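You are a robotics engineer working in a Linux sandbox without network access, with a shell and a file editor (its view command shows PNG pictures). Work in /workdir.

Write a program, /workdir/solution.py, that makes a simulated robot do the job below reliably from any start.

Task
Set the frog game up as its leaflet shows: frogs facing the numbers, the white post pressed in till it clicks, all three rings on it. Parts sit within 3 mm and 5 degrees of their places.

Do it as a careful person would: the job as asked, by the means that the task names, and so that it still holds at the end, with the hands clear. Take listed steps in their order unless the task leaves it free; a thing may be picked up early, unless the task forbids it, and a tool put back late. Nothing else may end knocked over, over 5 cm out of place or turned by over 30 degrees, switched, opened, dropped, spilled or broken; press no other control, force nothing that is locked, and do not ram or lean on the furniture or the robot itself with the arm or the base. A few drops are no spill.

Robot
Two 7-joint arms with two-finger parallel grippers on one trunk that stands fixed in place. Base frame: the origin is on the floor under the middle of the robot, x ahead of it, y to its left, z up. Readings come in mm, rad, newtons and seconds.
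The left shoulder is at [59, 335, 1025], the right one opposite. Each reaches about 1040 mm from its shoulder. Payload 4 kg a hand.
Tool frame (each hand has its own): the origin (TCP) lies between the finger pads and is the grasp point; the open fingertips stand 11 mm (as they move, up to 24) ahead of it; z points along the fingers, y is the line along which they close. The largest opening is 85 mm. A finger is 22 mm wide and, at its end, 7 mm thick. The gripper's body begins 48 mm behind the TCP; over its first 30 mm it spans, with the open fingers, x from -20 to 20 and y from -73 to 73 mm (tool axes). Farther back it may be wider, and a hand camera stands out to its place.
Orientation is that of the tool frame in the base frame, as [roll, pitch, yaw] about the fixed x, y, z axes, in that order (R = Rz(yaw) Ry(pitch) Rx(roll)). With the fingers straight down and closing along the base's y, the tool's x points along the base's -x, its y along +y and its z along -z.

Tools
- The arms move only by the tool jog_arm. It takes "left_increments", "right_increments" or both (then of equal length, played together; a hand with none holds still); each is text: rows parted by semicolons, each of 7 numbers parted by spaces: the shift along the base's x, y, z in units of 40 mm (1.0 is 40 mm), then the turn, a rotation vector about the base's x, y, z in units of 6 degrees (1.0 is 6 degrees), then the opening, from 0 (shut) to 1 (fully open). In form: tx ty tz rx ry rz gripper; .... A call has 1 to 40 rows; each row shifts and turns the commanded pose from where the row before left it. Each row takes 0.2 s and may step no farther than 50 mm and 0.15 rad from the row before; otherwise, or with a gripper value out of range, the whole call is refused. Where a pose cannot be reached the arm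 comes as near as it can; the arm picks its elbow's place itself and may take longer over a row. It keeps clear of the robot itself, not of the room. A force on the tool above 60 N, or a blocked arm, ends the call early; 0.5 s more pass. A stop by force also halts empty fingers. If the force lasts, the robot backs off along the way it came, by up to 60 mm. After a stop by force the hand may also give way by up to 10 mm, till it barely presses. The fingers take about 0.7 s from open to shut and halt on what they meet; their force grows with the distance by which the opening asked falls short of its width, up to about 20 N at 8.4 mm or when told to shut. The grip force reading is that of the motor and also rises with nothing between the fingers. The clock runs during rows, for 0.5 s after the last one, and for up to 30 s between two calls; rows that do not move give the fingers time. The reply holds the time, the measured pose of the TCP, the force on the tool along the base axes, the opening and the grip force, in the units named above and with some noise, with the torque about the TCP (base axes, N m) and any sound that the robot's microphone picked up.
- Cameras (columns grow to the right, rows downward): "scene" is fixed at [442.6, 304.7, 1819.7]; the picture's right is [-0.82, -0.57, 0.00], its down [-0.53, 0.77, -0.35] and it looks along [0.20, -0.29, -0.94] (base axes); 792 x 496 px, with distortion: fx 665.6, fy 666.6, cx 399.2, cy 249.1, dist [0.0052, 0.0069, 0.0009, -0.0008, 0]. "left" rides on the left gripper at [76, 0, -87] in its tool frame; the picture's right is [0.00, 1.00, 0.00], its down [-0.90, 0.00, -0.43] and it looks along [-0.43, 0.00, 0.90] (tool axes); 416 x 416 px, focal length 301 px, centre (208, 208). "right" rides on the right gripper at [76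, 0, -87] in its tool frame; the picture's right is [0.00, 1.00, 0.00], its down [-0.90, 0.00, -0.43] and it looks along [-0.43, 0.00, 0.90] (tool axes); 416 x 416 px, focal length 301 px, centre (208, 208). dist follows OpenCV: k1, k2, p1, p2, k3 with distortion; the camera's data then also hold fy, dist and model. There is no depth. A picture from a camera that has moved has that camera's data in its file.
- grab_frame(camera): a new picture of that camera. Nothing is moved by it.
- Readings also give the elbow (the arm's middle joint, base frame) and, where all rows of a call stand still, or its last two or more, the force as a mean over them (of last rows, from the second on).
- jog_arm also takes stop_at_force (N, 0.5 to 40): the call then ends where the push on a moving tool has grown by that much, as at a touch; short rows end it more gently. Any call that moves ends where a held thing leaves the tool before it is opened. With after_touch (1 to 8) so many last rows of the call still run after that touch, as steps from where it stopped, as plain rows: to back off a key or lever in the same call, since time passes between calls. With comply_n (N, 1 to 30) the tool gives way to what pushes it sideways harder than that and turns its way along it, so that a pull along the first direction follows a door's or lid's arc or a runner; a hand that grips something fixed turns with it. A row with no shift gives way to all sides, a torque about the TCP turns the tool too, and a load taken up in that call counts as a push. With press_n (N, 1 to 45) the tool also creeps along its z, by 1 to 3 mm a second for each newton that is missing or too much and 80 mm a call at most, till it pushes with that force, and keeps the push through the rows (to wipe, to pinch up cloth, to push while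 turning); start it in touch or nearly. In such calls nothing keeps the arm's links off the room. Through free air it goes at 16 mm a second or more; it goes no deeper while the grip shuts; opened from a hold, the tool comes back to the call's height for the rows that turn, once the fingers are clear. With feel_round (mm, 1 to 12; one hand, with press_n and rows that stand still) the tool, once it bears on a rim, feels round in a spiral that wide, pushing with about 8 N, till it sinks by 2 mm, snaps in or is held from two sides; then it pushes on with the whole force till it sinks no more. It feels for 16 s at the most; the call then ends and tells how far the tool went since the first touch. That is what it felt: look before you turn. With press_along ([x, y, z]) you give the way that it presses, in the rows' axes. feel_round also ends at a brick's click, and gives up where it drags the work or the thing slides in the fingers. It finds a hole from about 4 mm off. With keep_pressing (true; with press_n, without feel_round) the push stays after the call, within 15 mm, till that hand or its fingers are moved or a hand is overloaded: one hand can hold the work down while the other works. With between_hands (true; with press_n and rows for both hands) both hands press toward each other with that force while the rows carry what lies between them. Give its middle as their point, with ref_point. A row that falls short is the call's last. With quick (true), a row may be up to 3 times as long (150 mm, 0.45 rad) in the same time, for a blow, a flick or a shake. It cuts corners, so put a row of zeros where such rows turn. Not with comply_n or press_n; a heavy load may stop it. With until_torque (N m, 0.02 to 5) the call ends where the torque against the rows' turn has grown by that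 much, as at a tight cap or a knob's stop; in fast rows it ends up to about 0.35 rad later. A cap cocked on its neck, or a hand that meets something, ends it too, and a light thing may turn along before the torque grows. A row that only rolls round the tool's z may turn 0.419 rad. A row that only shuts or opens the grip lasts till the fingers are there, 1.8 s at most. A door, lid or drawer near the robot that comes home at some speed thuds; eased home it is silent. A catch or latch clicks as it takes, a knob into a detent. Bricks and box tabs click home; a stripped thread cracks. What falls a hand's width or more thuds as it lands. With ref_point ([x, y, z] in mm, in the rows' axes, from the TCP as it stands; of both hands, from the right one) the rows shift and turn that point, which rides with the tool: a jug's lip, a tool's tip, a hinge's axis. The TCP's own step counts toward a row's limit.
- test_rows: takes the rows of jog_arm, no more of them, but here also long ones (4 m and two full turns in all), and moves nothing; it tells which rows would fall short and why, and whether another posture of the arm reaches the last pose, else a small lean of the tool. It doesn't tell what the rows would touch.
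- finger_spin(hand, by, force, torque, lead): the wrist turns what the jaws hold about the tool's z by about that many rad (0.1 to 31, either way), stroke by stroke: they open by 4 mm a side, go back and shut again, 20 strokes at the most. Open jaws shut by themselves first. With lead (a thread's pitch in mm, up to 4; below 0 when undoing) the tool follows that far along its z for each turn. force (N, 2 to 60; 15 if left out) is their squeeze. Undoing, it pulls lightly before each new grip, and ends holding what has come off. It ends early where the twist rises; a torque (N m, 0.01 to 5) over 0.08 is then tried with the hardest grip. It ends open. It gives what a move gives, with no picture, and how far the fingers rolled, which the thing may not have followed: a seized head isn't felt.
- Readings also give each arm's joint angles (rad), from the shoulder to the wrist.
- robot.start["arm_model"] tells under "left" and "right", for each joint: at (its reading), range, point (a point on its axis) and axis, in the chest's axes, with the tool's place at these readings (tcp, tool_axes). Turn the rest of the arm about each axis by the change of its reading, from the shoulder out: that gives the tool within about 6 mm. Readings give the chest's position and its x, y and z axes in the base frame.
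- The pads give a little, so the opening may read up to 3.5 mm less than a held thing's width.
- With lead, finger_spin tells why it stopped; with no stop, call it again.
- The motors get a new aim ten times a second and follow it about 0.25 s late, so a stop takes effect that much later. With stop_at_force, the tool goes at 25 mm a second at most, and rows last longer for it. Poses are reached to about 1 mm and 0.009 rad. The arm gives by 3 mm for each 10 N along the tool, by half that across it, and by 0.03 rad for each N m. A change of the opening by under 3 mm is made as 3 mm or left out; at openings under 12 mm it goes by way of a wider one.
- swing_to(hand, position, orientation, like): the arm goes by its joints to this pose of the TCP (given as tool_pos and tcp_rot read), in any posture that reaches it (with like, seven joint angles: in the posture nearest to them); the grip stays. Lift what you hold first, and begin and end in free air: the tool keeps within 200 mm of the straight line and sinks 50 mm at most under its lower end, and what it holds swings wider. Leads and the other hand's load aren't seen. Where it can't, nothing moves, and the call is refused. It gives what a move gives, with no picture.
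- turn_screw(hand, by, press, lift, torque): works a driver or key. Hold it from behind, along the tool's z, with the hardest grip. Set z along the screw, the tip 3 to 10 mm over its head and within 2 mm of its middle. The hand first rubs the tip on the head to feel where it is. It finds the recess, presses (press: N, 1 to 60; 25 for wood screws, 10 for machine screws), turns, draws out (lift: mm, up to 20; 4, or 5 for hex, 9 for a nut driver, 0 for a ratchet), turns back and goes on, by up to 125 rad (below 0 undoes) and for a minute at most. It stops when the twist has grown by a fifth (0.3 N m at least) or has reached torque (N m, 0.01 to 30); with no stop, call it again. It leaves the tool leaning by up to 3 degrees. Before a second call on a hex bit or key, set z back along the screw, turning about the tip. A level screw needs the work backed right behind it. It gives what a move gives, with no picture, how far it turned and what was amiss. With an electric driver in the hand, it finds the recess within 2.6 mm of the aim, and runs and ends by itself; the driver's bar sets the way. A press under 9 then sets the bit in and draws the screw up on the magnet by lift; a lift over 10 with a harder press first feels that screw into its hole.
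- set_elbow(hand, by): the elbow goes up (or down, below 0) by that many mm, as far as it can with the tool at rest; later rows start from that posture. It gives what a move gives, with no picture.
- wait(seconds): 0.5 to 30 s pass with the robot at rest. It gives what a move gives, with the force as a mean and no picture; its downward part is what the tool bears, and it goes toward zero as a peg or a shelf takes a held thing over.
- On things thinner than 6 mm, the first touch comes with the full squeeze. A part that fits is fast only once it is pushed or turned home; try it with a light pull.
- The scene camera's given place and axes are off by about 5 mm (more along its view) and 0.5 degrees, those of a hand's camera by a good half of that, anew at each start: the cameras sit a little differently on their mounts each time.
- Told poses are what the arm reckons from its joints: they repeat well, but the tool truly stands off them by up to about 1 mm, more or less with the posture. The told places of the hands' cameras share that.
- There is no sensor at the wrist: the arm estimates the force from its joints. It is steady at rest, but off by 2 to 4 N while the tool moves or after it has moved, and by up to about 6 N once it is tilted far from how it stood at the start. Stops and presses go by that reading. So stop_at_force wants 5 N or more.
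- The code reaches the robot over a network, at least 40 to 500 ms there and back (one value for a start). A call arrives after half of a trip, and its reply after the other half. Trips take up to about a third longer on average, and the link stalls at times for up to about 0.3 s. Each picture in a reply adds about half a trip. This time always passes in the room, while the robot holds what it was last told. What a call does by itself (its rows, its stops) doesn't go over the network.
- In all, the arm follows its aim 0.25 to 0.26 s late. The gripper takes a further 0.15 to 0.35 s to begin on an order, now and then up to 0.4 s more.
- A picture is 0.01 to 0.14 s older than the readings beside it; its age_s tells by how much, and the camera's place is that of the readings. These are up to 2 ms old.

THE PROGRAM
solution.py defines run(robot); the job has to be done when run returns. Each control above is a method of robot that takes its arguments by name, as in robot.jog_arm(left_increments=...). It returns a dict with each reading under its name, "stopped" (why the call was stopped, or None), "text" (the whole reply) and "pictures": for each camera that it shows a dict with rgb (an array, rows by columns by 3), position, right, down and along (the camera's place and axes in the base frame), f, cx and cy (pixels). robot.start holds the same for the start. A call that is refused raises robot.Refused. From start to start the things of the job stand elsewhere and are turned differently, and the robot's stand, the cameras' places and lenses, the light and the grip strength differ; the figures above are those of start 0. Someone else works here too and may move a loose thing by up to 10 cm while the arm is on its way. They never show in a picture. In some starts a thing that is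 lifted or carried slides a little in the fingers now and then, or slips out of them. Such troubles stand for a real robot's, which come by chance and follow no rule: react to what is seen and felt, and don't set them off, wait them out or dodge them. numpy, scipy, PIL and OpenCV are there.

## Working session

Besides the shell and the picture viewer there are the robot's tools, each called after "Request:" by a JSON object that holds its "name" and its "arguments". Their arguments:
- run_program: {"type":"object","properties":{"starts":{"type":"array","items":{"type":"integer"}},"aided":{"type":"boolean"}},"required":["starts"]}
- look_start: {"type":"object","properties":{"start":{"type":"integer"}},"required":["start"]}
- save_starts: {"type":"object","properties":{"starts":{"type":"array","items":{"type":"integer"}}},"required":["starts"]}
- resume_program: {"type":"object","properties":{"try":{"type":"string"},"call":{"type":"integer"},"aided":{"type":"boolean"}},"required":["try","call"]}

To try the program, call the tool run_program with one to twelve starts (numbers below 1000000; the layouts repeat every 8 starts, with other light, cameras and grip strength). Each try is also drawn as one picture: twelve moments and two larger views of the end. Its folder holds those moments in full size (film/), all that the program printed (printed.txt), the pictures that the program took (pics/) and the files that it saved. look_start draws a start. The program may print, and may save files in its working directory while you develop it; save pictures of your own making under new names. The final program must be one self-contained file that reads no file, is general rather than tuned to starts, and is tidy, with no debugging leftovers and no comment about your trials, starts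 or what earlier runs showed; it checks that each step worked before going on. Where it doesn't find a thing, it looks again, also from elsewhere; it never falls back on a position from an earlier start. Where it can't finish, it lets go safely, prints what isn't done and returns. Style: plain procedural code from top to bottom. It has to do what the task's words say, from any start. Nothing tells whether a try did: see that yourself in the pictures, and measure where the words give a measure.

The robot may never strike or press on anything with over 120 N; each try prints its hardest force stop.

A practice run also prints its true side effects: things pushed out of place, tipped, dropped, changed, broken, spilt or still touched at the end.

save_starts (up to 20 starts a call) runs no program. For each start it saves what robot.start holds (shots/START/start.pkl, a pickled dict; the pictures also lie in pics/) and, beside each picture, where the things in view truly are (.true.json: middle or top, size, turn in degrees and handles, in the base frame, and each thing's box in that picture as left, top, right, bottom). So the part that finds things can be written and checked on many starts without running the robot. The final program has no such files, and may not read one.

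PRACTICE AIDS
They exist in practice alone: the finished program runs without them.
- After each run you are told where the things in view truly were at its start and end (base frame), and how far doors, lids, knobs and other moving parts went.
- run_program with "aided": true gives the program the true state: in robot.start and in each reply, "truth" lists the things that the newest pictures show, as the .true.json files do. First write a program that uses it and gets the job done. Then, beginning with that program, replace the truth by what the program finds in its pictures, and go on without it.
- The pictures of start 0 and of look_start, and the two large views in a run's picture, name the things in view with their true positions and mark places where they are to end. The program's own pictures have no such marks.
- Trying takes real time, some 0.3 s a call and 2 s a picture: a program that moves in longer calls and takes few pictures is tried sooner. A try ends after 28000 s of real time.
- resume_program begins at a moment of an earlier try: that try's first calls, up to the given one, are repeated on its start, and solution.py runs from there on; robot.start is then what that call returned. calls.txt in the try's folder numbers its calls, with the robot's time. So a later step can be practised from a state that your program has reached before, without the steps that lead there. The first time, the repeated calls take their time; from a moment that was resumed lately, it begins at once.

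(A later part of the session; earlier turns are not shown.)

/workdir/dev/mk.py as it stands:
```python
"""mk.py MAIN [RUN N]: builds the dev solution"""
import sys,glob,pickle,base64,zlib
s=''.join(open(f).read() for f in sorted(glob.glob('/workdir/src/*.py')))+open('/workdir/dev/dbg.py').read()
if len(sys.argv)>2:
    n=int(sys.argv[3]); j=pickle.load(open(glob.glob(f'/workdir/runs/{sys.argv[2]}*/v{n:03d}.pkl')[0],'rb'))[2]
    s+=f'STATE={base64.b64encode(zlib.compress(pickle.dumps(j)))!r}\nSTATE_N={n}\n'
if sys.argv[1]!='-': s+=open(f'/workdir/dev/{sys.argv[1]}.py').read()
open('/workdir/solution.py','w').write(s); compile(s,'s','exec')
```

```bash
cd /workdir; cat src/70_handle.py src/80_run.py; python dev/mk.py -
```

```text
# ---------------------------------------------------------------- handling parts

BOX_LEEWAY = (1.5, 1.5, 1, 0.15, 0.15, 0.5)
DOWNWARD = [0, 0, -1]


def confirm(job, hand, name):
    """Measures a standing thing anew from where the hand is."""
    if not still_there(job, [take_view(job, hand)], name):
        forget(job, name)
        raise RuntimeError(f"the {name} is not where it was")


def lift(job, hand, height):
    slide(job, hand, raised(tool_pose(job, hand), height), 5)


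def to_clear(job, name, tool):
    """How far a tool has to draw back for its fingers to be above a part."""
    return apply(job["poses"][name], corners_of(name))[:, 2].max() + 35 - tool[2, 3]


def grasp(job, way):
    """Goes to a part, checks that it is there, and grips it."""
    name, hand = way["name"], way["hand"]
    pick = job["poses"][name] @ way["grip"]
    job["opening"][hand] = way["to_take"]
    distance = max(to_clear(job, name, pick), 55)
    travel(job, hand, backed(pick, distance))
    confirm(job, hand, name)
    pick = job["poses"][name] @ way["grip"]
    slide(job, hand, backed(pick, distance), 5)
    if slide(job, hand, backed(pick, 4), 5, stop_at_force=12) or slide(job, hand, pick, 2):
        raise RuntimeError(f"the fingers met something on their way to the {name}")
    if not way["width"] - 4 < set_opening(job, hand, 0) < way["to_leave"] - 3:
        raise RuntimeError(f"the fingers missed the {name}")
    off = difference(pick, tool_pose(job, hand)) * (1, 0, 1, 0, 1, 0)
    job["held"][hand] = (name, inv(nudged(way["grip"], off)))
    job["way"] = dict(way, end=inv(job["poses"]["box"]) @ way["end"])


def take(job, way):
    grasp(job, way)
    lift(job, way["hand"], 22)


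def over_seat(job, hand, seat, height):
    """The tool pose that holds its part at a height over a seat."""
    return raised(job["poses"]["box"] @ seat, height) @ inv(job["held"][hand][1])


def side_viewpoint(job, hand, seat):
    """Where the free hand's camera sees the held part over its seat, past the fingers' side."""
    name, watcher = job["held"][hand][0], OTHER[hand]
    points = part_skin(kind_of(name))
    points = apply(raised(job["poses"]["box"] @ seat, 15), points[::len(points) // 40 + 1])
    across = tool_pose(job, hand)[:3, 1]
    across = across * np.sign(across @ (job["shoulder"][watcher] - points[0]))
    return viewpoint(job, watcher, points, across + 0.8 * UP, 270, [name])


def watch(job, hand, seat):
    """Brings the free hand to look on, if there is room. Returns the hands that see the part."""
    watcher = OTHER[hand]
    job["opening"][watcher] = WIDE_OPEN
    try:
        travel(job, watcher, side_viewpoint(job, hand, seat), ROUGHLY)
    except RuntimeError:
        if hand not in job["held"]:
            raise
        withdraw(job, watcher)
        return [hand]
    return [hand, watcher]


def measure_box(job, views):
    """Finds the box as the holding hand sees it, and makes the other hand's view agree."""
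    if not still_there(job, views, "box"):
        raise RuntimeError("the box is not where it was")
    for view in views:
        value, pose = scan(job, [view], "box", job["poses"]["box"], 6, 1, [0])
        if value > max(score(job, [view], "box") + 0.1, facts("box")["match"]):
            if view["hand"] in job["held"]:
                put_at(job, "box", pose)
            else:
                view["camera"] = job["poses"]["box"] @ inv(pose) @ view["camera"]


def measure_held(job, hand, cameras):
    """Finds where the box stands, and how the part lies in the fingers, where it may have slid."""
    name, tool = job["held"][hand][0], tool_pose(job, hand)
    views = [take_view(job, camera) for camera in cameras]
    if job["way"]["aim"] == "seat":
        measure_box(job, views)
    expected, pivot = job["poses"][name], facts(name)["pivot"]
    leeway, turns = (2.5, 0.3, 2.5, 0.4, pivot, 0.4), np.unique(np.round(pivot * np.arange(-6, 7)))
    _, slid = scan(job, views, name, expected, 18, 1.5, turns, tool @ frame(roll=90))
    value, pose = refined(job, views, name, expected, leeway)
    value, pose = best_of([(value + 0.05, pose), refined(job, views, name, slid, leeway)])
    if value < 0.85 * facts(name)["match"]:
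        raise RuntimeError(f"the {name} does not lie in the fingers as it should")
    put_at(job, name, pose)
    fit(job, views, {name: leeway, "box": BOX_LEEWAY}, (3, 2, 2))
    job["held"][hand] = (name, inv(tool) @ job["poses"][name])


def press_home(job, hand, seat):
    """Lowers the held part into its seat, feeling for the opening if it meets a rim."""
    name = job["held"][hand][0]
    slide(job, hand, over_seat(job, hand, seat, 4), 1.5, stop_at_force=9)
    for push in (dict(press_n=7), dict(press_n=12, feel_round=4)):
        if (job["poses"][name] - job["poses"]["box"] @ seat)[2, 3] > 6:
            stay(job, hand, 3, press_along=DOWNWARD, **push)
    stay(job, hand, 5, press_n=12, press_along=DOWNWARD)


def release(job, hand):
    name, _ = job["held"].pop(hand)
    set_opening(job, hand, job["way"]["to_leave"])
    tool = tool_pose(job, hand)
    slide(job, hand, backed(tool, max(to_clear(job, name, tool), 30)), 5)


def bring_over(job, hand, seat, height):
    """Brings the held part to just over a height above its seat. Returns the hands that see it."""
    put_at(job, "box", upright(job, "box", job["poses"]["box"]))
    travel(job, hand, over_seat(job, hand, seat, height + 25))
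    cameras = watch(job, hand, seat)
    for gaps in ((14, 6), (3.5, 1.5)):
        measure_held(job, hand, cameras)
        for gap in gaps:
            goal = over_seat(job, hand, seat, height + gap)
            if slide(job, hand, goal, 2) or not close(goal, tool_pose(job, hand), 3, 3):
                raise RuntimeError(f"the {hand} hand did not come over the place")
    return cameras


def seat_part(job, hand, seat):
    """Puts the held part into its seat, and checks it there before and after letting go."""
    name = job["held"][hand][0]
    cameras = bring_over(job, hand, seat, facts(name)["entry"])
    if name == "post":
        job["clicked"] = False
    press_home(job, hand, seat)
    if facts(name)["twins"] != ALL_ROUND:  # the fingers hide most of a ring or the post by now
        measure_held(job, hand, cameras)
    if not close(job["poses"]["box"] @ seat, job["poses"][name], 3.8, 360):
        raise RuntimeError(f"the {name} did not go into its seat")
    release(job, hand)
    job["seated"][name] = seat
    put_at(job, name, job["poses"]["box"] @ seat)
    views = [take_view(job, camera) for camera in cameras]
    if not sits(job, views, name, 0.8 * facts(name)["match"]):
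        forget(job, name)
        raise RuntimeError(f"the {name} has left its seat")


def set_down(job, hand, place):
    """Puts the held part on the table. If it doesn't stand there, it may settle in any way."""
    name = job["held"][hand][0]
    bring_over(job, hand, place, 0)
    stay(job, hand, 5, press_n=7, press_along=DOWNWARD)
    release(job, hand)
    if stands(job["poses"][name]):
        put_at(job, name, upright(job, name, job["poses"][name]))
    else:
        forget(job, name)


def put_aside(job):
    """Sets a held part where the table has room, upright if that can be, and forgets it."""
    for hand, (name, in_hand) in list(job["held"].items()):
        places = np.array([place @ frame(yaw=twin) for twin in facts(name)["twins"]
                           for place in free_places(job, name, np.eye(4))]
                          + free_places(job, name, job["poses"][name]))
        tools = places @ inv(in_hand)
        heights = widened(relief(job, solids_of(job, standing(job))), 10)
        room = cv2.distanceTransform((heights < job["table"] + 1).astype(np.uint8), cv2.DIST_L2, 3)
        costs = strain(job, hand, raised(tools, 20)) + angle_between(places[:, :3, 2], UP)
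        costs += 3 * ramp(room[cells_of(places[:, :3, 3])], 100, 20)
        points = hand_skin(job["way"]["to_leave"])
        tools = tools[np.argsort(costs)]
        tool = next((tool for tool in tools if clear(job, heights, tool, points, -3)), tools[0])
        travel(job, hand, raised(tool, 25))
        slide(job, hand, raised(tool, -15), 2, stop_at_force=8)
        stay(job, hand, 3, press_n=7, press_along=DOWNWARD)
        release(job, hand)
        forget(job, name)


def deliver(job):
    """Brings the held part to its seat or to a place on the table, and lets go of it there."""
    (hand,), way = job["held"], job["way"]
    if way["aim"] == "seat":
        seat_part(job, hand, way["end"])
    elif way["aim"] == "table":
        set_down(job, hand, way["end"])
    else:
        put_aside(job)
    withdraw(job, OTHER[hand])
    if way["name"] not in job["poses"]:
        examine(job, way["name"], job["last seen"][way["name"]], 40)


def pressing_pose(job):
    """The hand, and its pose, that best reaches the seated post's top with shut fingers."""
    top = apply(job["poses"]["post"], (0, 0, POST_PROFILE[-1][1]))
    heights = widened(relief(job, solids_of(job, set(job["poses"]) - {"post"})), 5)
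    options = []
    for hand, yaw, lean in product(SIDE, range(0, 360, 15), (0, 8)):
        tip = frame(top, yaw, lean) @ FINGERS_DOWN @ frame((0, 0, -finger_reach(0)))
        cramped = not clear(job, heights, tip, hand_skin(0), 6)
        options.append((strain(job, hand, tip) + np.radians(lean) + 100 * cramped, hand, tip))
    return min(options, key=lambda option: option[0])[1:]


def click_post(job):
    """Presses on the seated post's top, harder each time, till it clicks."""
    hand, tip = pressing_pose(job)
    job["opening"][hand] = 0
    travel(job, hand, raised(tip, 30))
    for force in (26, 34, 42):
        slide(job, hand, raised(tip, 5), 5)
        slide(job, hand, raised(tip, -3), 1.5, stop_at_force=8)
        stay(job, hand, 5, press_n=force, press_along=DOWNWARD)
        lift(job, hand, 30)
        if job["clicked"]:
            return
    del job["seated"]["post"]
    put_at(job, "post", job["poses"]["post"] @ END_OVER_END)
    raise RuntimeError("the post did not click; it is to be turned over")


def drag_box(job):
    """Slides the box if that brings its seats in reach, with a finger in each outer front hole."""
    box, place = job["poses"]["box"], best_box_place(job)
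    if close(place, box, 2, 1):
        return
    grip = frame((-68, 0, -9), 180, 10) @ FINGERS_DOWN @ frame((0, 0, -finger_reach(65)))
    hand = min(free_hands(job), key=lambda hand: strain(job, hand, [box, place] @ grip).sum())
    job["opening"][hand] = WIDE_OPEN
    travel(job, hand, raised(box @ grip, 70))
    confirm(job, hand, "box")
    box = job["poses"]["box"]
    slide(job, hand, raised(box @ grip, 20), 10)
    if slide(job, hand, box @ grip, 4, stop_at_force=12) or abs(set_opening(job, hand, 0) - 67) > 9:
        raise RuntimeError("the fingers missed the holes of the box")
    for _ in range(3):
        grip = inv(box) @ tool_pose(job, hand)
        follow(job, hand, [pose @ grip for pose in line(box, place, 3) + [place]])
        put_at(job, "box", upright(job, "box", tool_pose(job, hand) @ inv(grip)))
        views = [take_view(job, hand)]
        put_at(job, "box", scan(job, views, "box", job["poses"]["box"], 12, 2, range(-9, 10))[1])
        fit(job, views, {"box": ON_TABLE})
        box = job["poses"]["box"]
        if close(box, place, 3, 1.5):
            break
    set_opening(job, hand, 80)
    lift(job, hand, 70)
    confirm(job, hand, "box")


def drag_holder(job, way):
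    """Slides the holder by one of the boards that stand in it."""
    name, hand = way["name"], way["hand"]
    before = {rider: job["poses"][rider] for rider in ["holder", *in_holder(job)]}
    grasp(job, way)
    grip = inv(before[name]) @ tool_pose(job, hand)
    follow(job, hand, [pose @ grip for pose in line(before[name], way["end"], 3) + [way["end"]]])
    motion = tool_pose(job, hand) @ inv(grip) @ inv(before[name])
    for rider, pose in before.items():
        put_at(job, rider, frame((*(motion @ pose)[:2, 3], pose[2, 3]), heading(motion @ pose)))
    release(job, hand)
    lift(job, hand, 40)
    confirm(job, hand, name)


# ---------------------------------------------------------------- the job

TRIES_A_STEP = 6


def begin(robot):
    """The notes before the first look. The table's height is a guess till it is measured."""
    chest, axes = np.array(robot.start["chest position"]), np.array(robot.start["chest axes"])
    return {"robot": robot, "now": robot.start, "table": chest[2] - 285,
            "shoulder": {hand: chest + (59, 335 * SIDE[hand], 0) @ axes for hand in SIDE},
            "opening": dict.fromkeys(SIDE, WIDE_OPEN), "lenses": dict.fromkeys(SIDE, np.eye(4)),
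            "gains": {}, "poses": {}, "seated": {}, "held": {}, "clicked": False,
            "first seen": {}, "last seen": {}, "examined": {}}


def prepare(job, kind, seat):
    """Does what has to be done before the part for a seat is taken."""
    if kind == "red board" and kind in in_holder(job):
        if true_cost(job, kind, job["poses"][kind], job["poses"][kind]) == np.inf:
            drag_holder(job, holder_way(job, job["poses"]["box"] @ seat))
    if kind == "ring" and not job["clicked"]:
        click_post(job)


def assemble(job):
    """Does the leaflet's open steps in their order."""
    for _ in range(3 * len(STEPS)):
        if not open_steps(job):
            return
        if not job["held"]:
            prepare(job, *open_steps(job)[0])
            take(job, next_way(job, *open_steps(job)[0]))
        deliver(job)


def inspect(job):
    """Looks the finished game over from the front, with either hand."""
    middle = [apply(job["poses"]["box"], (0, 0, 25))]
    front = heading(job["poses"]["box"]) + 180
    views = [look(job, hand, middle, bearing(front - 25 * SIDE[hand], 35), 290) for hand in SIDE]
    review(job, views)
    if open_steps(job) or missing(job, "box"):
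        raise RuntimeError("not every part is in its seat")


def back_off(job):
    """Frees the fingers of what they don't hold, and raises the hands that are low."""
    for hand in SIDE:
        if hand not in job["held"]:
            set_opening(job, hand, job["now"][f"{hand}_gripper_width"] + 7)
        if tool_pose(job, hand)[2, 3] < job["table"] + 190:
            lift(job, hand, 50)


def clear_hands(job):
    for hand in SIDE:
        withdraw(job, hand)


def attempt(job, *actions):
    """Does the actions in turn. Tells whether all of them worked."""
    try:
        for action in actions:
            action(job)
    except (RuntimeError, job["robot"].Refused) as trouble:
        print(f"Trouble: {trouble}.")
        return False
    return True


def run(robot):
    """Sets the game up, looking anew after each trouble, and tells what is left undone."""
    job, failures = begin(robot), [0] * (len(STEPS) + 1)
    while max(failures) < TRIES_A_STEP and not attempt(job, survey, drag_box, assemble, inspect):
        left = len(open_steps(job))
        failures[left] += 1
        attempt(job, back_off)
        if failures[left] % 2 == 0:
            attempt(job, put_aside)
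    attempt(job, put_aside)
    attempt(job, clear_hands)
    undone = [kind for kind, _ in open_steps(job)] + ["the post's click"] * (not job["clicked"])
    print("Not set up: " + ", ".join(undone) if undone else "The frog game is set up.")
```

Request:
{"name": "run_program", "arguments": {"starts": [60,57,56,23]}}

```text
start 60: the program ran to its end; ended at 1085 s after 395 calls; force stops 0; side effects: none; picture: runs/033_start60/film.png
truly, at the start (base frame, mm): frog game box middle [737.0, -10.0, 786.0], turned -89.0 degrees; red back board middle [746.0, -278.0, 804.0], turned -105.0 degrees; blue side board middle [702.0, -245.0, 791.0], turned -105.0 degrees; brass bridge middle [559.0, -220.0, 761.0], turned -71.0 degrees; blue side board middle [651.0, -231.0, 791.0], turned -105.0 degrees; brass bridge middle [537.0, -330.0, 761.0], turned -111.0 degrees; big brass frog middle [720.0, 247.0, 772.0], turned -103.0 degrees; small brass frog middle [777.0, 374.0, 763.0], turned -102.0 degrees; small brass frog middle [710.0, 172.0, 763.0], turned -94.0 degrees; paddle spinner middle [602.0, 208.0, 755.0], turned -82.0 degrees; throwing ring middle [621.0, 345.0, 744.0], turned -107.0 degrees; throwing ring middle [617.0, 271.0, 744.0], turned -103.0 degrees; throwing ring middle [525.0, 80.0, 744.0], turned -96.0 degrees; white ring post middle [636.0, -330.0, 775.0], turned -105.0 degrees; board holder middle [696.0, -264.0, 750.0], turned -105.0 degrees
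truly, at the end (base frame, mm): frog game box middle [695.0, -23.0, 786.0], turned -104.0 degrees; red back board middle [783.0, -45.0, 852.0], turned -104.0 degrees; blue side board middle [687.0, -124.0, 839.0], turned -14.0 degrees; brass bridge middle [660.0, -77.0, 816.0], turned -104.0 degrees; blue side board middle [735.0, 71.0, 839.0], turned -14.0 degrees; brass bridge middle [689.0, 42.0, 816.0], turned -104.0 degrees; big brass frog middle [739.0, -34.0, 836.0], turned -103.0 degrees; small brass frog middle [730.0, -91.0, 827.0], turned -104.0 degrees; small brass frog middle [757.0, 21.0, 827.0], turned -104.0 degrees; paddle spinner middle [674.0, -19.0, 824.0], turned -104.0 degrees; throwing ring middle [600.0, -94.0, 808.0], turned -103.0 degrees; throwing ring middle [599.0, -94.0, 817.0], turned -103.0 degrees; throwing ring middle [599.0, -94.0, 826.0], turned -117.0 degrees; white ring post middle [598.0, -94.0, 822.0], turned -104.0 degrees; brass roof knob middle [640.0, -540.0, 752.0], turned -90.0 degrees; board holder middle [696.0, -264.0, 750.0], turned -105.0 degrees
The frog game is set up. #395

start 57: the program ran to its end; ended at 1232 s after 451 calls; force stops 0; side effects: none; picture: runs/033_start57/film.png
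truly, at the start (base frame, mm): frog game box middle [719.0, -15.0, 786.0], turned -69.0 degrees; red back board middle [745.0, -269.0, 804.0], turned -69.0 degrees; blue side board middle [690.0, -269.0, 791.0], turned -69.0 degrees; brass bridge middle [547.0, -154.0, 761.0], turned -99.0 degrees; blue side board middle [641.0, -288.0, 791.0], turned -69.0 degrees; brass bridge middle [545.0, -353.0, 761.0], turned -74.0 degrees; big brass frog middle [782.0, 205.0, 772.0], turned -90.0 degrees; small brass frog middle [764.0, 274.0, 763.0], turned -80.0 degrees; small brass frog middle [711.0, 158.0, 763.0], turned -99.0 degrees; paddle spinner middle [632.0, 358.0, 755.0], turned -100.0 degrees; throwing ring middle [710.0, 297.0, 744.0], turned -72.0 degrees; throwing ring middle [638.0, 274.0, 744.0], turned -128.0 degrees; throwing ring middle [563.0, 193.0, 744.0], turned -76.0 degrees; white ring post middle [688.0, -377.0, 775.0], turned -69.0 degrees
truly, at the end (base frame, mm): frog game box middle [675.0, -30.0, 786.0], turned -79.0 degrees; red back board middle [765.0, -13.0, 852.0], turned -79.0 degrees; blue side board middle [671.0, 71.0, 839.0], turned 11.0 degrees; brass bridge middle [643.0, 25.0, 816.0], turned -78.0 degrees; blue side board middle [711.0, -125.0, 839.0], turned 11.0 degrees; brass bridge middle [667.0, -95.0, 816.0], turned -79.0 degrees; big brass frog middle [720.0, -22.0, 836.0], turned -78.0 degrees; small brass frog middle [736.0, -78.0, 827.0], turned -79.0 degrees; small brass frog middle [713.0, 36.0, 827.0], turned -79.0 degrees; paddle spinner middle [655.0, -36.0, 824.0], turned -79.0 degrees; throwing ring middle [620.0, -136.0, 808.0], turned -70.0 degrees; throwing ring middle [619.0, -136.0, 817.0], turned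 -126.0 degrees; throwing ring middle [620.0, -136.0, 826.0], turned -98.0 degrees; white ring post middle [618.0, -136.0, 822.0], turned -66.0 degrees; brass roof knob middle [640.0, -540.0, 752.0], turned -90.0 degrees; board holder middle [698.0, -286.0, 750.0], turned -69.0 degrees
Trouble: the fingers missed the spinner. #137
Trouble: the red board has left its seat. #268
The frog game is set up. #451

start 56: the program ran to its end; ended at 1473 s after 535 calls; force stops 0; side effects: none; picture: runs/033_start56/film.png
truly, at the start (base frame, mm): frog game box middle [739.0, -10.0, 786.0], turned -85.0 degrees; red back board middle [719.0, -281.0, 804.0], turned -86.0 degrees; blue side board middle [666.0, -265.0, 791.0], turned -86.0 degrees; brass bridge middle [539.0, -161.0, 761.0], turned -116.0 degrees; blue side board middle [614.0, -269.0, 791.0], turned -86.0 degrees; brass bridge middle [673.0, -435.0, 761.0], turned -55.0 degrees; big brass frog middle [755.0, 268.0, 772.0], turned -59.0 degrees; small brass frog middle [746.0, 349.0, 763.0], turned -65.0 degrees; small brass frog middle [744.0, 158.0, 763.0], turned -100.0 degrees; paddle spinner middle [553.0, 141.0, 755.0], turned -110.0 degrees; throwing ring middle [686.0, 356.0, 744.0], turned -78.0 degrees; throwing ring middle [659.0, 258.0, 744.0], turned -94.0 degrees; throwing ring middle [589.0, 54.0, 744.0], turned -71.0 degrees; white ring post middle [633.0, -367.0, 775.0], turned -86.0 degrees; board holder middle [667.0, -285.0, 750.0], turned -86.0 degrees
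truly, at the end (base frame, mm): frog game box middle [713.0, -35.0, 786.0], turned -108.0 degrees; red back board middle [800.0, -62.0, 852.0], turned -108.0 degrees; blue side board middle [758.0, 56.0, 839.0], turned -17.0 degrees; brass bridge middle [675.0, -86.0, 816.0], turned -108.0 degrees; blue side board middle [698.0, -135.0, 839.0], turned -18.0 degrees; brass bridge middle [712.0, 30.0, 816.0], turned 73.0 degrees; big brass frog middle [757.0, -49.0, 836.0], turned -107.0 degrees; small brass frog middle [778.0, 5.0, 827.0], turned -108.0 degrees; small brass frog middle [743.0, -105.0, 827.0], turned -108.0 degrees; paddle spinner middle [693.0, -29.0, 824.0], turned -108.0 degrees; throwing ring middle [612.0, -100.0, 808.0], turned -83.0 degrees; throwing ring middle [613.0, -99.0, 817.0], turned -97.0 degrees; throwing ring middle [611.0, -99.0, 826.0], turned -68.0 degrees; white ring post middle [612.0, -99.0, 822.0], turned -79.0 degrees; brass roof knob middle [640.0, -540.0, 752.0], turned -90.0 degrees; board holder middle [667.0, -285.0, 750.0], turned -86.0 degrees
Trouble: the box is not where it was. #51
Trouble: the big frog did not go into its seat. #155
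Trouble: the big frog did not go into its seat. #182
Trouble: the blue board 2 has left its seat. #370
The frog game is set up. #535

start 23: the program ran to its end; ended at 1019 s after 418 calls; force stops 0; side effects: none; picture: runs/033_start23/film.png
truly, at the start (base frame, mm): frog game box middle [768.0, -8.0, 786.0], turned -91.0 degrees; red back board middle [768.0, -321.0, 804.0], turned -80.0 degrees; blue side board middle [713.0, -310.0, 791.0], turned -80.0 degrees; brass bridge middle [573.0, -211.0, 761.0], turned -121.0 degrees; blue side board middle [662.0, -319.0, 791.0], turned -80.0 degrees; brass bridge middle [547.0, -382.0, 761.0], turned -67.0 degrees; big brass frog middle [779.0, 273.0, 772.0], turned -78.0 degrees; small brass frog middle [716.0, 391.0, 763.0], turned -85.0 degrees; small brass frog middle [613.0, 47.0, 763.0], turned -62.0 degrees; paddle spinner middle [636.0, 202.0, 755.0], turned -70.0 degrees; throwing ring middle [652.0, 382.0, 744.0], turned -76.0 degrees; throwing ring middle [697.0, 245.0, 744.0], turned -55.0 degrees; throwing ring middle [555.0, 191.0, 744.0], turned -66.0 degrees; white ring post middle [691.0, -416.0, 775.0], turned -80.0 degrees
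truly, at the end (base frame, mm): frog game box middle [734.0, -22.0, 786.0], turned -106.0 degrees; red back board middle [822.0, -46.0, 852.0], turned -106.0 degrees; blue side board middle [777.0, 71.0, 839.0], turned -16.0 degrees; brass bridge middle [731.0, 43.0, 816.0], turned -106.0 degrees; blue side board middle [723.0, -122.0, 839.0], turned -16.0 degrees; brass bridge middle [698.0, -74.0, 816.0], turned 74.0 degrees; big brass frog middle [779.0, -34.0, 836.0], turned -106.0 degrees; small brass frog middle [799.0, 21.0, 827.0], turned -106.0 degrees; small brass frog middle [767.0, -91.0, 827.0], turned -106.0 degrees; paddle spinner middle [714.0, -16.0, 824.0], turned -106.0 degrees; throwing ring middle [636.0, -90.0, 817.0], turned -79.0 degrees; throwing ring middle [636.0, -90.0, 808.0], turned -52.0 degrees; throwing ring middle [636.0, -90.0, 826.0], turned -53.0 degrees; white ring post middle [636.0, -90.0, 822.0], turned -82.0 degrees; brass roof knob middle [640.0, -540.0, 752.0], turned -90.0 degrees; board holder middle [717.0, -330.0, 750.0], turned -80.0 degrees
The frog game is set up. #418
```

```bash
cd /workdir; cut -c1-230 runs/033_start56/log.txt | grep -v "^  #.* held" | head -120
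```

```text
  #18 odd posture left [  92.   67.   60.   87.   16.   32. -103.] [547.  65. -62.] 221
  #28 odd posture right [-36.  91. -91.  69.  39.  54.  41.] [607.  67.  36.] 281
    #31 swing [('hand', 'right')] [-0.8, -0.7, -0.9] 85.2 
  #33 fit box 0.52 [3.45 5.78 -2.58 -0.01 -0.01 0.96]; left[0.83 0.25 2.83 -0.09 -0.46 -0.52]; right[-3.82 2.38 1.51 0.19 0.17 -0.40]
  #38 odd posture left [  61.   68.   41.  107. -152.  -43.   36.] [ 456.   72. -111.] 202
  #39 identify spinner [500. 450. 752.] -> no 0.10
    #41 swing [('hand', 'left')] [-1.0, 0.0, 0.2] 85.2 
  #48 identify spinner [549. 127. 752.] -> (554.3 141.7 752.9 | 160.9 0.0 -0.0) tilt 0 score 0.37 
survey #48 box 743 -3 801 6; red board 720 -276 743 4; blue board 1 616 -264 743 4; blue board 2 668 -260 743 5; holder 668 -280 737 4; post 636 -363 744 4; ring 1 587 54 738 -1; ring 2 658 262 737 -0; ring 3 685 360 737 -0; bridg
  #51 forget box (742.8 -3.3 801.4 | 6.3 -0.1 0.1)
Trouble: the box is not where it was.
survey #67 red board 718 -282 743 4; blue board 1 612 -270 743 4; blue board 2 664 -266 743 4; holder 668 -280 737 4; post 632 -370 744 2; ring 1 590 56 737 -3; ring 2 659 260 737 2; ring 3 686 358 737 -2; bridge 1 672 -436 738 35
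  #69 fit box 0.79 [-0.14 -0.38 0.22 0.03 0.00 -0.06]
  #74 fit box 0.87 [-0.02 -0.41 0.26 0.02 0.01 0.43]
  #77 fit box 0.79 [0.63 -0.52 0.08 0.03 0.01 -0.12]
== small frog 2 left cost 0.4 w30 lean 25>25  t 358.2 call 77
  #80 fit small frog 2 0.71 [0.05 0.08 -0.18 0.00 0.01 -1.14]
  #89 fit box 0.76 [0.47 -0.47 -0.57 -0.00 -0.06 0.17]
  #89 fit small frog 2 0.70 [-0.05 -0.01 -0.47 -0.05 -0.27 0.15]; box 0.77 [-0.01 -0.01 -0.17 0.00 -0.13 -0.00]
  #93 fit box 0.64 [-1.42 -2.45 0.31 0.00 0.02 -0.10]
  #93 fit small frog 2 0.69 [0.04 0.05 -0.23 0.08 -0.24 0.03]; box 0.77 [0.24 -0.21 -0.39 -0.00 0.04 0.14]
    #96 off seat [-0.15 0.15 4.43 0.32 -0.11 0.20] [-0.3, 1.0, -1.3]
    #97 jog_a [('press', 12)] [-6.1, 3.7, 10.4] 30.4 
    #97 off seat [0.18 0.21 -0.23 0.32 -0.39 0.20] [-6.1, 3.7, 10.4]
  #99 fit box 0.61 [1.65 -0.89 0.19 0.05 -0.01 -0.31]
  #99 fit small frog 2 0.65 [-0.03 0.03 -0.01 0.02 0.04 -0.08]; box 0.77 [-0.15 -0.57 -0.42 -0.01 0.02 0.29]
== small frog 1 left cost 0.6 w30 lean 20>20  t 413.2 call 104
  #106 fit small frog 1 0.68 [0.38 0.35 -0.17 0.00 0.00 -1.83]
  #115 fit box 0.64 [0.54 -0.53 0.19 0.00 -0.05 -0.20]
  #115 fit small frog 1 0.69 [0.02 0.16 0.02 0.23 0.00 0.16]; box 0.78 [0.27 -0.29 -0.66 -0.05 -0.12 0.16]
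  #119 fit box 0.78 [4.76 -2.10 -0.08 -0.03 -0.09 -0.11]
  #119 fit small frog 1 0.72 [0.02 -0.01 0.31 0.02 0.21 0.18]; box 0.78 [0.11 -0.11 -0.09 0.02 -0.13 0.11]
    #122 off seat [1.04 0.01 9.96 0.26 -0.59 0.14] [-2.5, 0.3, 5.0]
    #123 jog_a [('press', 7)] [-3.1, 0.3, 6.0] 30.4 
    #123 off seat [1.17 -0.06 9.96 0.26 -0.59 0.14] [-3.1, 0.3, 6.0]
    #124 jog_a [('press', 12), ('feel_', 4)] [-0.9, 0.7, 0.5] 30.4 the left went: [-2.4, 0.6, -8.2] | stopped in row 3 (left hand): it sank and bears again, or is held from two sides
    #124 off seat [-1.12 -0.02 1.85 0.52 -1.11 0.48] [-0.9, 0.7, 0.5]
    #125 jog_a [('press', 12)] [-5.3, 2.9, 10.2] 30.4 
    #125 off seat [-0.84 -0.05 1.77 0.52 -1.22 0.48] [-5.3, 2.9, 10.2]
  #127 fit box 0.67 [-0.20 -2.56 0.27 -0.02 0.06 -0.13]
  #127 fit small frog 1 0.70 [0.39 -0.06 -0.45 -0.10 -0.97 -0.07]; box 0.76 [-0.15 0.41 -0.43 -0.00 0.04 0.14]
== big frog left cost 2.7 w46 lean 30>30  t 469.2 call 132
  #134 fit big frog 0.82 [0.76 -0.09 -0.13 -0.00 0.00 0.16]
  #143 fit box 0.62 [-1.65 -0.66 -0.47 0.04 0.02 0.05]
  #143 fit big frog 0.58 [-0.01 -0.02 0.04 -0.04 0.03 0.03]; box 0.62 [-0.05 -0.07 -0.14 0.05 -0.10 0.02]
  #147 fit box 0.60 [-3.33 -1.82 0.06 -0.02 0.07 1.99]
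  #147 fit big frog 0.59 [-0.00 -0.03 0.03 -0.03 0.01 0.00]; box 0.59 [-0.06 0.00 -0.08 -0.01 -0.06 0.02]
    #150 off seat [0.84 -0.05 8.76 -0.03 -0.52 -0.25] [0.2, 1.0, 3.4]
    #151 jog_a [('press', 7)] [0.3, 1.1, 3.2] 46.0 
    #151 off seat [0.84 -0.05 8.76 -0.03 -0.52 -0.25] [0.3, 1.1, 3.2]
    #152 jog_a [('press', 12), ('feel_', 4)] [1.8, 0.9, 5.1] 46.0 the left went: [-0.9, -0.6, -0.3]
    #152 off seat [0.36 -0.72 8.43 0.26 -0.75 -0.25] [1.8, 0.9, 5.1]
    #153 jog_a [('press', 12)] [-1.8, 2.2, 7.7] 46.0 
    #153 off seat [0.43 -0.88 8.38 0.21 -0.92 0.35] [-1.8, 2.2, 7.7]
  #155 fit box 0.60 [1.04 -1.66 0.24 0.00 -0.02 -0.25]
  #155 fit big frog 0.71 [-0.02 0.04 0.01 0.08 0.02 -0.04]; box 0.74 [0.37 0.19 -0.10 -0.03 -0.04 0.20]
Trouble: the big frog did not go into its seat.
survey #165 red board 718 -282 743 4; blue board 1 612 -270 743 4; blue board 2 664 -266 742 4; holder 668 -280 737 4; post 633 -370 744 2; ring 1 586 52 737 -3; ring 2 659 260 737 2; ring 3 686 358 737 -2; bridge 1 672 -436 738 3
  #170 fit box 0.61 [-0.30 -0.05 -0.51 0.04 -0.03 0.11]
  #170 fit big frog 0.70 [-0.05 0.02 0.10 0.02 0.10 0.04]; box 0.75 [0.05 0.19 -0.08 0.07 -0.08 0.17]
  #174 fit box 0.61 [-1.46 -2.26 0.05 -0.03 0.05 -0.01]
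  #174 fit big frog 0.63 [-0.04 -0.02 0.10 -0.03 0.09 0.05]; box 0.60 [-0.03 -0.07 -0.19 -0.02 -0.08 0.04]
    #177 off seat [0.53 -0.35 9.19 -0.20 -0.41 -0.17] [-1.3, 0.4, 3.9]
    #178 jog_a [('press', 7)] [-0.5, 0.0, 3.2] 46.0 
    #178 off seat [0.48 -0.35 9.15 -0.20 -0.29 -0.17] [-0.5, 0.0, 3.2]
    #179 jog_a [('press', 12), ('feel_', 4)] [0.7, 2.0, 3.9] 46.0 the left went: [-1.4, -0.5, -0.2]
    #179 off seat [-0.46 -1.08 9.08 0.15 -0.70 -0.59] [0.7, 2.0, 3.9]
    #180 jog_a [('press', 12)] [-2.2, 3.8, 8.3] 46.0 
    #180 off seat [-0.27 -1.26 9.05 -0.10 -0.92 0.17] [-2.2, 3.8, 8.3]
  #182 fit box 0.60 [-2.17 -2.22 0.24 0.00 0.08 -0.06]
  #182 fit big frog 0.62 [0.03 -0.02 -0.03 -0.04 -0.05 0.04]; box 0.60 [-0.09 0.01 0.02 0.01 -0.05 0.00]
Trouble: the big frog did not go into its seat.
    #188 jog_a [('stop_', 8)] [-0.5, 0.4, -0.7] 46.0 stopped in row 17 (left hand): the force on the tool changed by as much as was asked; the commanded pose now lies on the row's line, as far along as the tool got
    #188 off seat [-45.72 222.49 -63.76 0.16 0.29 47.37] [-0.5, 0.4, -0.7]
    #189 jog_a [('press', 7)] [0.2, 0.6, 4.2] 46.0 
    #189 off seat [-45.57 222.54 -63.82 0.11 0.14 47.43] [0.2, 0.6, 4.2]
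  #191 forget big frog (772.4 180.1 737.4 | 30.3 -0.0 0.1)
  #210 odd posture left [ 70.  67.  67.  84. -22.  36.  15.] [562.  56.  20.] 237
  #211 identify big frog [768. 180. 769.] -> (772.5 180.3 738.1 | 30.3 0.0 0.0) tilt 0 score 0.61 
survey #211 red board 719 -281 743 4; blue board 1 614 -269 743 4; blue board 2 666 -265 742 4; holder 669 -285 737 4; post 635 -367 744 -1; ring 1 589 54 737 -5; ring 2 658 259 737 -1; ring 3 685 356 737 -4; bridge 1 674 -435 738
== big frog left cost 2.6 w46 lean 30>30  t 718.1 call 211
    #213 swing [('hand', 'left')] [1.2, 0.6, 0.7] 62.4 
  #215 fit big frog 0.85 [-0.65 -0.42 -0.13 0.00 -0.00 0.14]
  #224 fit box 0.61 [-1.39 -0.66 -0.61 0.03 0.01 0.07]
  #224 fit big frog 0.59 [-0.01 0.01 0.01 -0.00 0.01 -0.01]; box 0.62 [-0.05 -0.07 -0.15 0.04 -0.11 0.02]
  #228 fit box 0.59 [0.14 -1.69 0.11 -0.01 -0.03 1.76]
  #228 fit big frog 0.74 [-0.07 0.02 0.13 0.02 0.11 0.03]; box 0.72 [0.02 0.20 -0.06 -0.04 -0.01 0.22]
    #231 off seat [0.28 -0.24 2.77 0.27 -0.03 0.22] [-1.1, -0.5, -2.6]
    #232 jog_a [('press', 12)] [-6.5, 3.6, 8.0] 46.0 
    #232 off seat [0.47 -0.46 0.65 0.27 -0.32 0.11] [-6.5, 3.6, 8.0]
  #234 fit box 0.61 [1.42 -1.48 0.40 0.02 -0.01 -0.24]
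  #234 fit big frog 0.74 [0.01 -0.02 -0.03 -0.03 -0.01 0.03]; box 0.73 [0.03 -0.06 -0.59 -0.04 -0.05 0.23]
== spinner left cost 2.1 w56 lean 10>10  t 809.2 call 239
  #241 fit spinner 0.54 [-1.04 -0.46 -0.06 0.00 0.00 -0.07]
  #250 fit box 0.77 [4.60 -0.52 -0.65 0.16 -0.06 -0.00]
  #250 fit spinner 0.59 [0.01 -0.01 -0.02 -0.10 0.00 0.09]; box 0.77 [0.00 -0.12 -0.01 0.13 -0.04 0.02]
  #254 fit box 0.77 [4.59 -1.06 -0.25 -0.00 -0.02 -0.07]
  #254 fit spinner 0.58 [0.02 -0.01 -0.02 -0.04 0.00 -0.03]; box 0.77 [0.03 0.00 -0.00 0.02 -0.01 0.05]
    #257 off seat [0.07 0.01 4.12 -0.05 -0.23 0.12] [0.3, 0.7, 0.6]
    #258 jog_a [('press', 12)] [-3.9, 1.9, 11.1] 55.6 
    #258 off seat [-0.69 0.24 -0.07 -0.05 0.17 0.12] [-3.9, 1.9, 11.1]
  #260 fit box 0.77 [4.68 -1.80 0.24 -0.02 -0.01 -0.06]
  #260 fit spinner 0.62 [-0.01 0.00 0.02 -0.00 0.00 -0.02]; box 0.77 [0.04 0.01 0.04 0.01 -0.02 0.05]
== bridge 1 right cost 0.9 w16 lean 25>25  t 854.4 call 265
  #267 fit bridge 1 0.59 [-0.05 -0.18 0.37 -0.00 -0.00 0.35]
  #275 odd posture left [ 98.  86.  47. 107. -96. -42. -32.] [455.  92. -99.] 257
  #277 fit box 0.70 [-3.49 -0.92 0.56 -0.13 0.04 -0.14]
  #277 fit bridge 1 0.54 [0.11 -0.01 0.03 -0.01 -0.03 -0.12]; box 0.78 [-0.42 0.24 -0.14 -0.08 0.02 -0.03]
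  #281 fit box 0.74 [-1.48 -0.82 0.43 -0.06 -0.01 2.05]
  #281 fit bridge 1 0.55 [-0.01 0.00 -0.08 -0.02 0.01 0.02]; box 0.80 [-0.30 0.26 -0.11 -0.07 0.05 -0.01]
    #284 off seat [0.07 0.16 4.46 0.12 -0.14 0.13] [-1.8, -0.3, -2.3]
    #285 jog_a [('press', 12)] [-5.7, -2.5, 11.0] 16.0 
    #285 off seat [-0.13 -0.54 0.98 -0.16 0.01 0.17] [-5.7, -2.5, 11.0]
  #287 fit box 0.74 [-1.87 -0.95 0.32 -0.03 -0.03 1.97]
  #287 fit bridge 1 0.57 [-0.00 0.00 -0.02 0.00 -0.02 0.02]; box 0.79 [-0.81 -0.03 -0.19 -0.04 -0.02 -0.00]
== bridge 2 right cost 0.4 w16 lean 15>15  t 913.9 call 292
  #294 fit bridge 2 0.61 [0.34 0.11 0.12 0.01 -0.00 0.12]
  #303 fit box 0.56 [-1.43 -1.71 0.54 -0.13 -0.02 -1.91]
  #303 fit bridge 2 0.46 [-0.09 -0.05 0.02 -0.05 0.29 -0.09]; box 0.75 [0.07 0.17 -0.28 0.01 0.08 -0.07]
  #307 fit box 0.60 [-0.19 -1.45 0.48 -0.07 -0.04 -1.95]
```

```bash
cd /workdir; cut -c1-260 runs/033_start57/log.txt | grep -n -B14 -A14 Trouble
```

```text
57-  #116 fit big frog 0.76 [0.03 0.03 -0.01 0.04 -0.03 -0.03]; box 0.75 [-0.04 -0.01 0.01 0.01 -0.06 -0.00]
58-  #120 fit box 0.73 [-0.15 -1.12 -0.04 -0.01 -0.02 -0.02]
59-  #120 held big frog 0.73 [0.35 -0.24 0.23 0.09 0.03 -0.01]
60-  #120 held big frog 0.73 [0.34 -0.25 0.24 0.08 0.04 -0.00]
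61-  #120 fit big frog 0.73 [0.02 -0.03 -0.01 -0.03 -0.02 0.03]; box 0.74 [-0.01 -0.05 0.03 0.03 -0.00 0.00]
62-    #123 off seat [-0.21 0.21 4.52 -0.01 0.02 0.15] [0.6, 0.7, -4.7]
63-    #124 jog_a [('press', 12)] [-4.0, 1.3, 8.7] 46.1 
64-    #124 off seat [0.02 -0.52 0.64 -0.01 -0.38 0.15] [-4.0, 1.3, 8.7]
65-  #126 fit box 0.72 [0.17 -1.00 -0.08 -0.02 -0.02 -0.00]
66-  #126 held big frog 0.77 [0.05 0.13 -0.29 0.10 0.23 0.11]
67-  #126 held big frog 0.77 [0.04 0.12 -0.27 0.08 0.25 0.11]
68-  #126 fit big frog 0.78 [0.01 0.01 -0.02 0.01 -0.01 0.01]; box 0.72 [-0.02 -0.06 0.07 0.02 0.01 0.00]
69-== spinner left cost 2.0 w56 lean 15>15  t 382.6 call 131
70-  #133 fit spinner 0.52 [0.87 -0.07 0.11 -0.00 0.00 0.22]
71:Trouble: the fingers missed the spinner.
72-  #153 forget spinner (631.4 357.1 755.3 | 170.1 -0.0 0.0)
73-  #156 odd posture left [-89.  86. -72.  99.  27.  47.  45.] [471.  65.  59.] 319
74-    #159 swing [('hand', 'left')] [-0.3, -2.2, -1.3] 85.2 
75-  #161 odd posture left [  67.   70.   46.  103.   22.   43. -120.] [475.  73. -91.] 213
76-  #162 identify spinner [543. 398. 755.] -> (541.5 380.9 755.1 | -6.8 0.0 0.0) tilt 0 score 0.54 
77-survey #162 box 677 -29 805 11; red board 746 -269 745 21; blue board 1 690 -268 745 21; blue board 2 641 -286 745 21; holder 697 -287 740 21; post 688 -376 747 30; ring 1 564 194 740 5; ring 2 711 297 740 -7; ring 3 639 275 740 -3; bridge 1 546 -351 740 16; b
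78-== spinner left cost 2.6 w56 lean 5>5  t 478.6 call 162
79-  #164 fit spinner 0.56 [0.34 -0.37 0.11 -0.00 0.00 -1.16]
80-  #173 fit box 0.73 [-0.55 -0.02 0.54 0.09 -0.07 0.03]
81-  #173 held spinner 0.60 [0.02 0.23 -3.18 0.19 -0.00 0.25]
82-  #173 held spinner 0.60 [0.00 0.23 -3.20 0.18 -0.00 0.25]
83-  #173 fit spinner 0.62 [-0.08 0.02 -0.12 0.07 -0.00 -0.00]; box 0.74 [-0.05 -0.09 0.04 0.09 -0.13 -0.02]
84-  #177 fit box 0.76 [-0.02 0.01 -0.24 -0.04 0.04 0.01]
85-  #177 held spinner 0.58 [-0.07 -0.10 -0.14 0.09 -0.00 0.07]
--
134-  #254 fit red board 0.79 [0.15 -0.79 -0.59 -0.02 -0.08 -0.02]; box 0.84 [-0.77 -0.72 -1.12 0.11 -0.07 -0.02]
135-  #258 fit box 0.81 [-1.26 -0.94 0.20 0.01 -0.02 -0.10]
136-  #258 held red board 0.74 [-0.06 0.14 -0.00 0.07 0.10 0.11]
137-  #258 held red board 0.74 [-0.06 0.14 -0.00 0.07 0.10 0.11]
138-  #258 fit red board 0.76 [0.07 -0.34 -0.26 -0.01 -0.03 -0.01]; box 0.80 [-0.20 -0.22 -0.39 -0.02 -0.02 -0.00]
139-    #261 off seat [0.47 -0.09 3.43 -0.05 -0.08 0.06] [-1.6, -0.6, -2.0]
140-    #262 jog_a [('press', 12)] [-5.3, 3.0, 11.6] 7.9 
141-    #262 off seat [1.25 -0.65 0.99 -0.45 -0.20 0.14] [-5.3, 3.0, 11.6]
142-  #264 fit box 0.81 [-0.75 -0.48 0.57 0.01 -0.00 0.02]
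143-  #264 held red board 0.79 [-0.54 0.30 -0.25 0.54 0.32 -0.15]
144-  #264 held red board 0.79 [-0.54 0.30 -0.25 0.54 0.32 -0.15]
145-  #264 fit red board 0.80 [0.01 0.10 -0.07 0.05 -0.00 -0.01]; box 0.81 [-0.42 -0.48 -0.69 0.01 0.04 -0.04]
146-  NOT SITTING red board 0.62 #268
147-  #268 forget red board (764.6 -14.7 791.6 | 11.1 -0.1 0.2)
148:Trouble: the red board has left its seat.
149-  #290 identify red board [797. -10. 799.] -> (765.5 -11.9 792.9 | 11.2 -0.1 0.1) tilt 0 score 0.61 SEATED
150-survey #290 box 677 -29 804 11; blue board 1 690 -268 745 21; blue board 2 641 -286 745 21; holder 697 -287 740 21; post 687 -376 747 32; ring 1 564 194 740 6; ring 2 711 298 740 -10; ring 3 639 275 740 -1 MISSING []
151-== blue board 1 right cost 0.7 w8 lean 25>25  t 826.2 call 290
152-  #293 fit blue board 1 0.87 [-0.05 0.37 0.08 -0.01 0.00 -0.08]
153-  #302 fit box 0.68 [0.93 -0.00 -0.27 0.02 -0.06 0.02]
154-  #302 held blue board 1 0.62 [1.21 -0.16 0.14 -0.22 -0.02 -0.11]
155-  #302 held blue board 1 0.75 [-0.60 -1.59 -0.69 0.04 1.31 -0.57]
156-  #302 fit blue board 1 0.76 [0.02 0.19 0.10 0.12 0.01 -0.05]; box 0.71 [0.05 -0.28 -0.40 0.11 -0.27 0.22]
157-  #306 fit box 0.67 [0.22 -1.35 -0.62 0.01 -0.02 0.04]
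158-  #306 held blue board 1 0.73 [-0.67 -0.04 0.88 -0.09 0.44 -0.26]
159-  #306 held blue board 1 0.73 [-0.67 -0.00 0.93 -0.07 0.44 -0.26]
160-  #306 fit blue board 1 0.74 [-0.03 -0.01 -0.06 0.00 0.02 -0.01]; box 0.68 [0.53 0.61 -0.51 0.12 0.03 -0.21]
161-    #309 off seat [-0.26 -0.63 4.60 -0.20 0.05 -0.24] [0.5, -0.2, 0.4]
162-    #310 jog_a [('press', 12)] [-1.5, -3.9, 10.8] 7.9 
```

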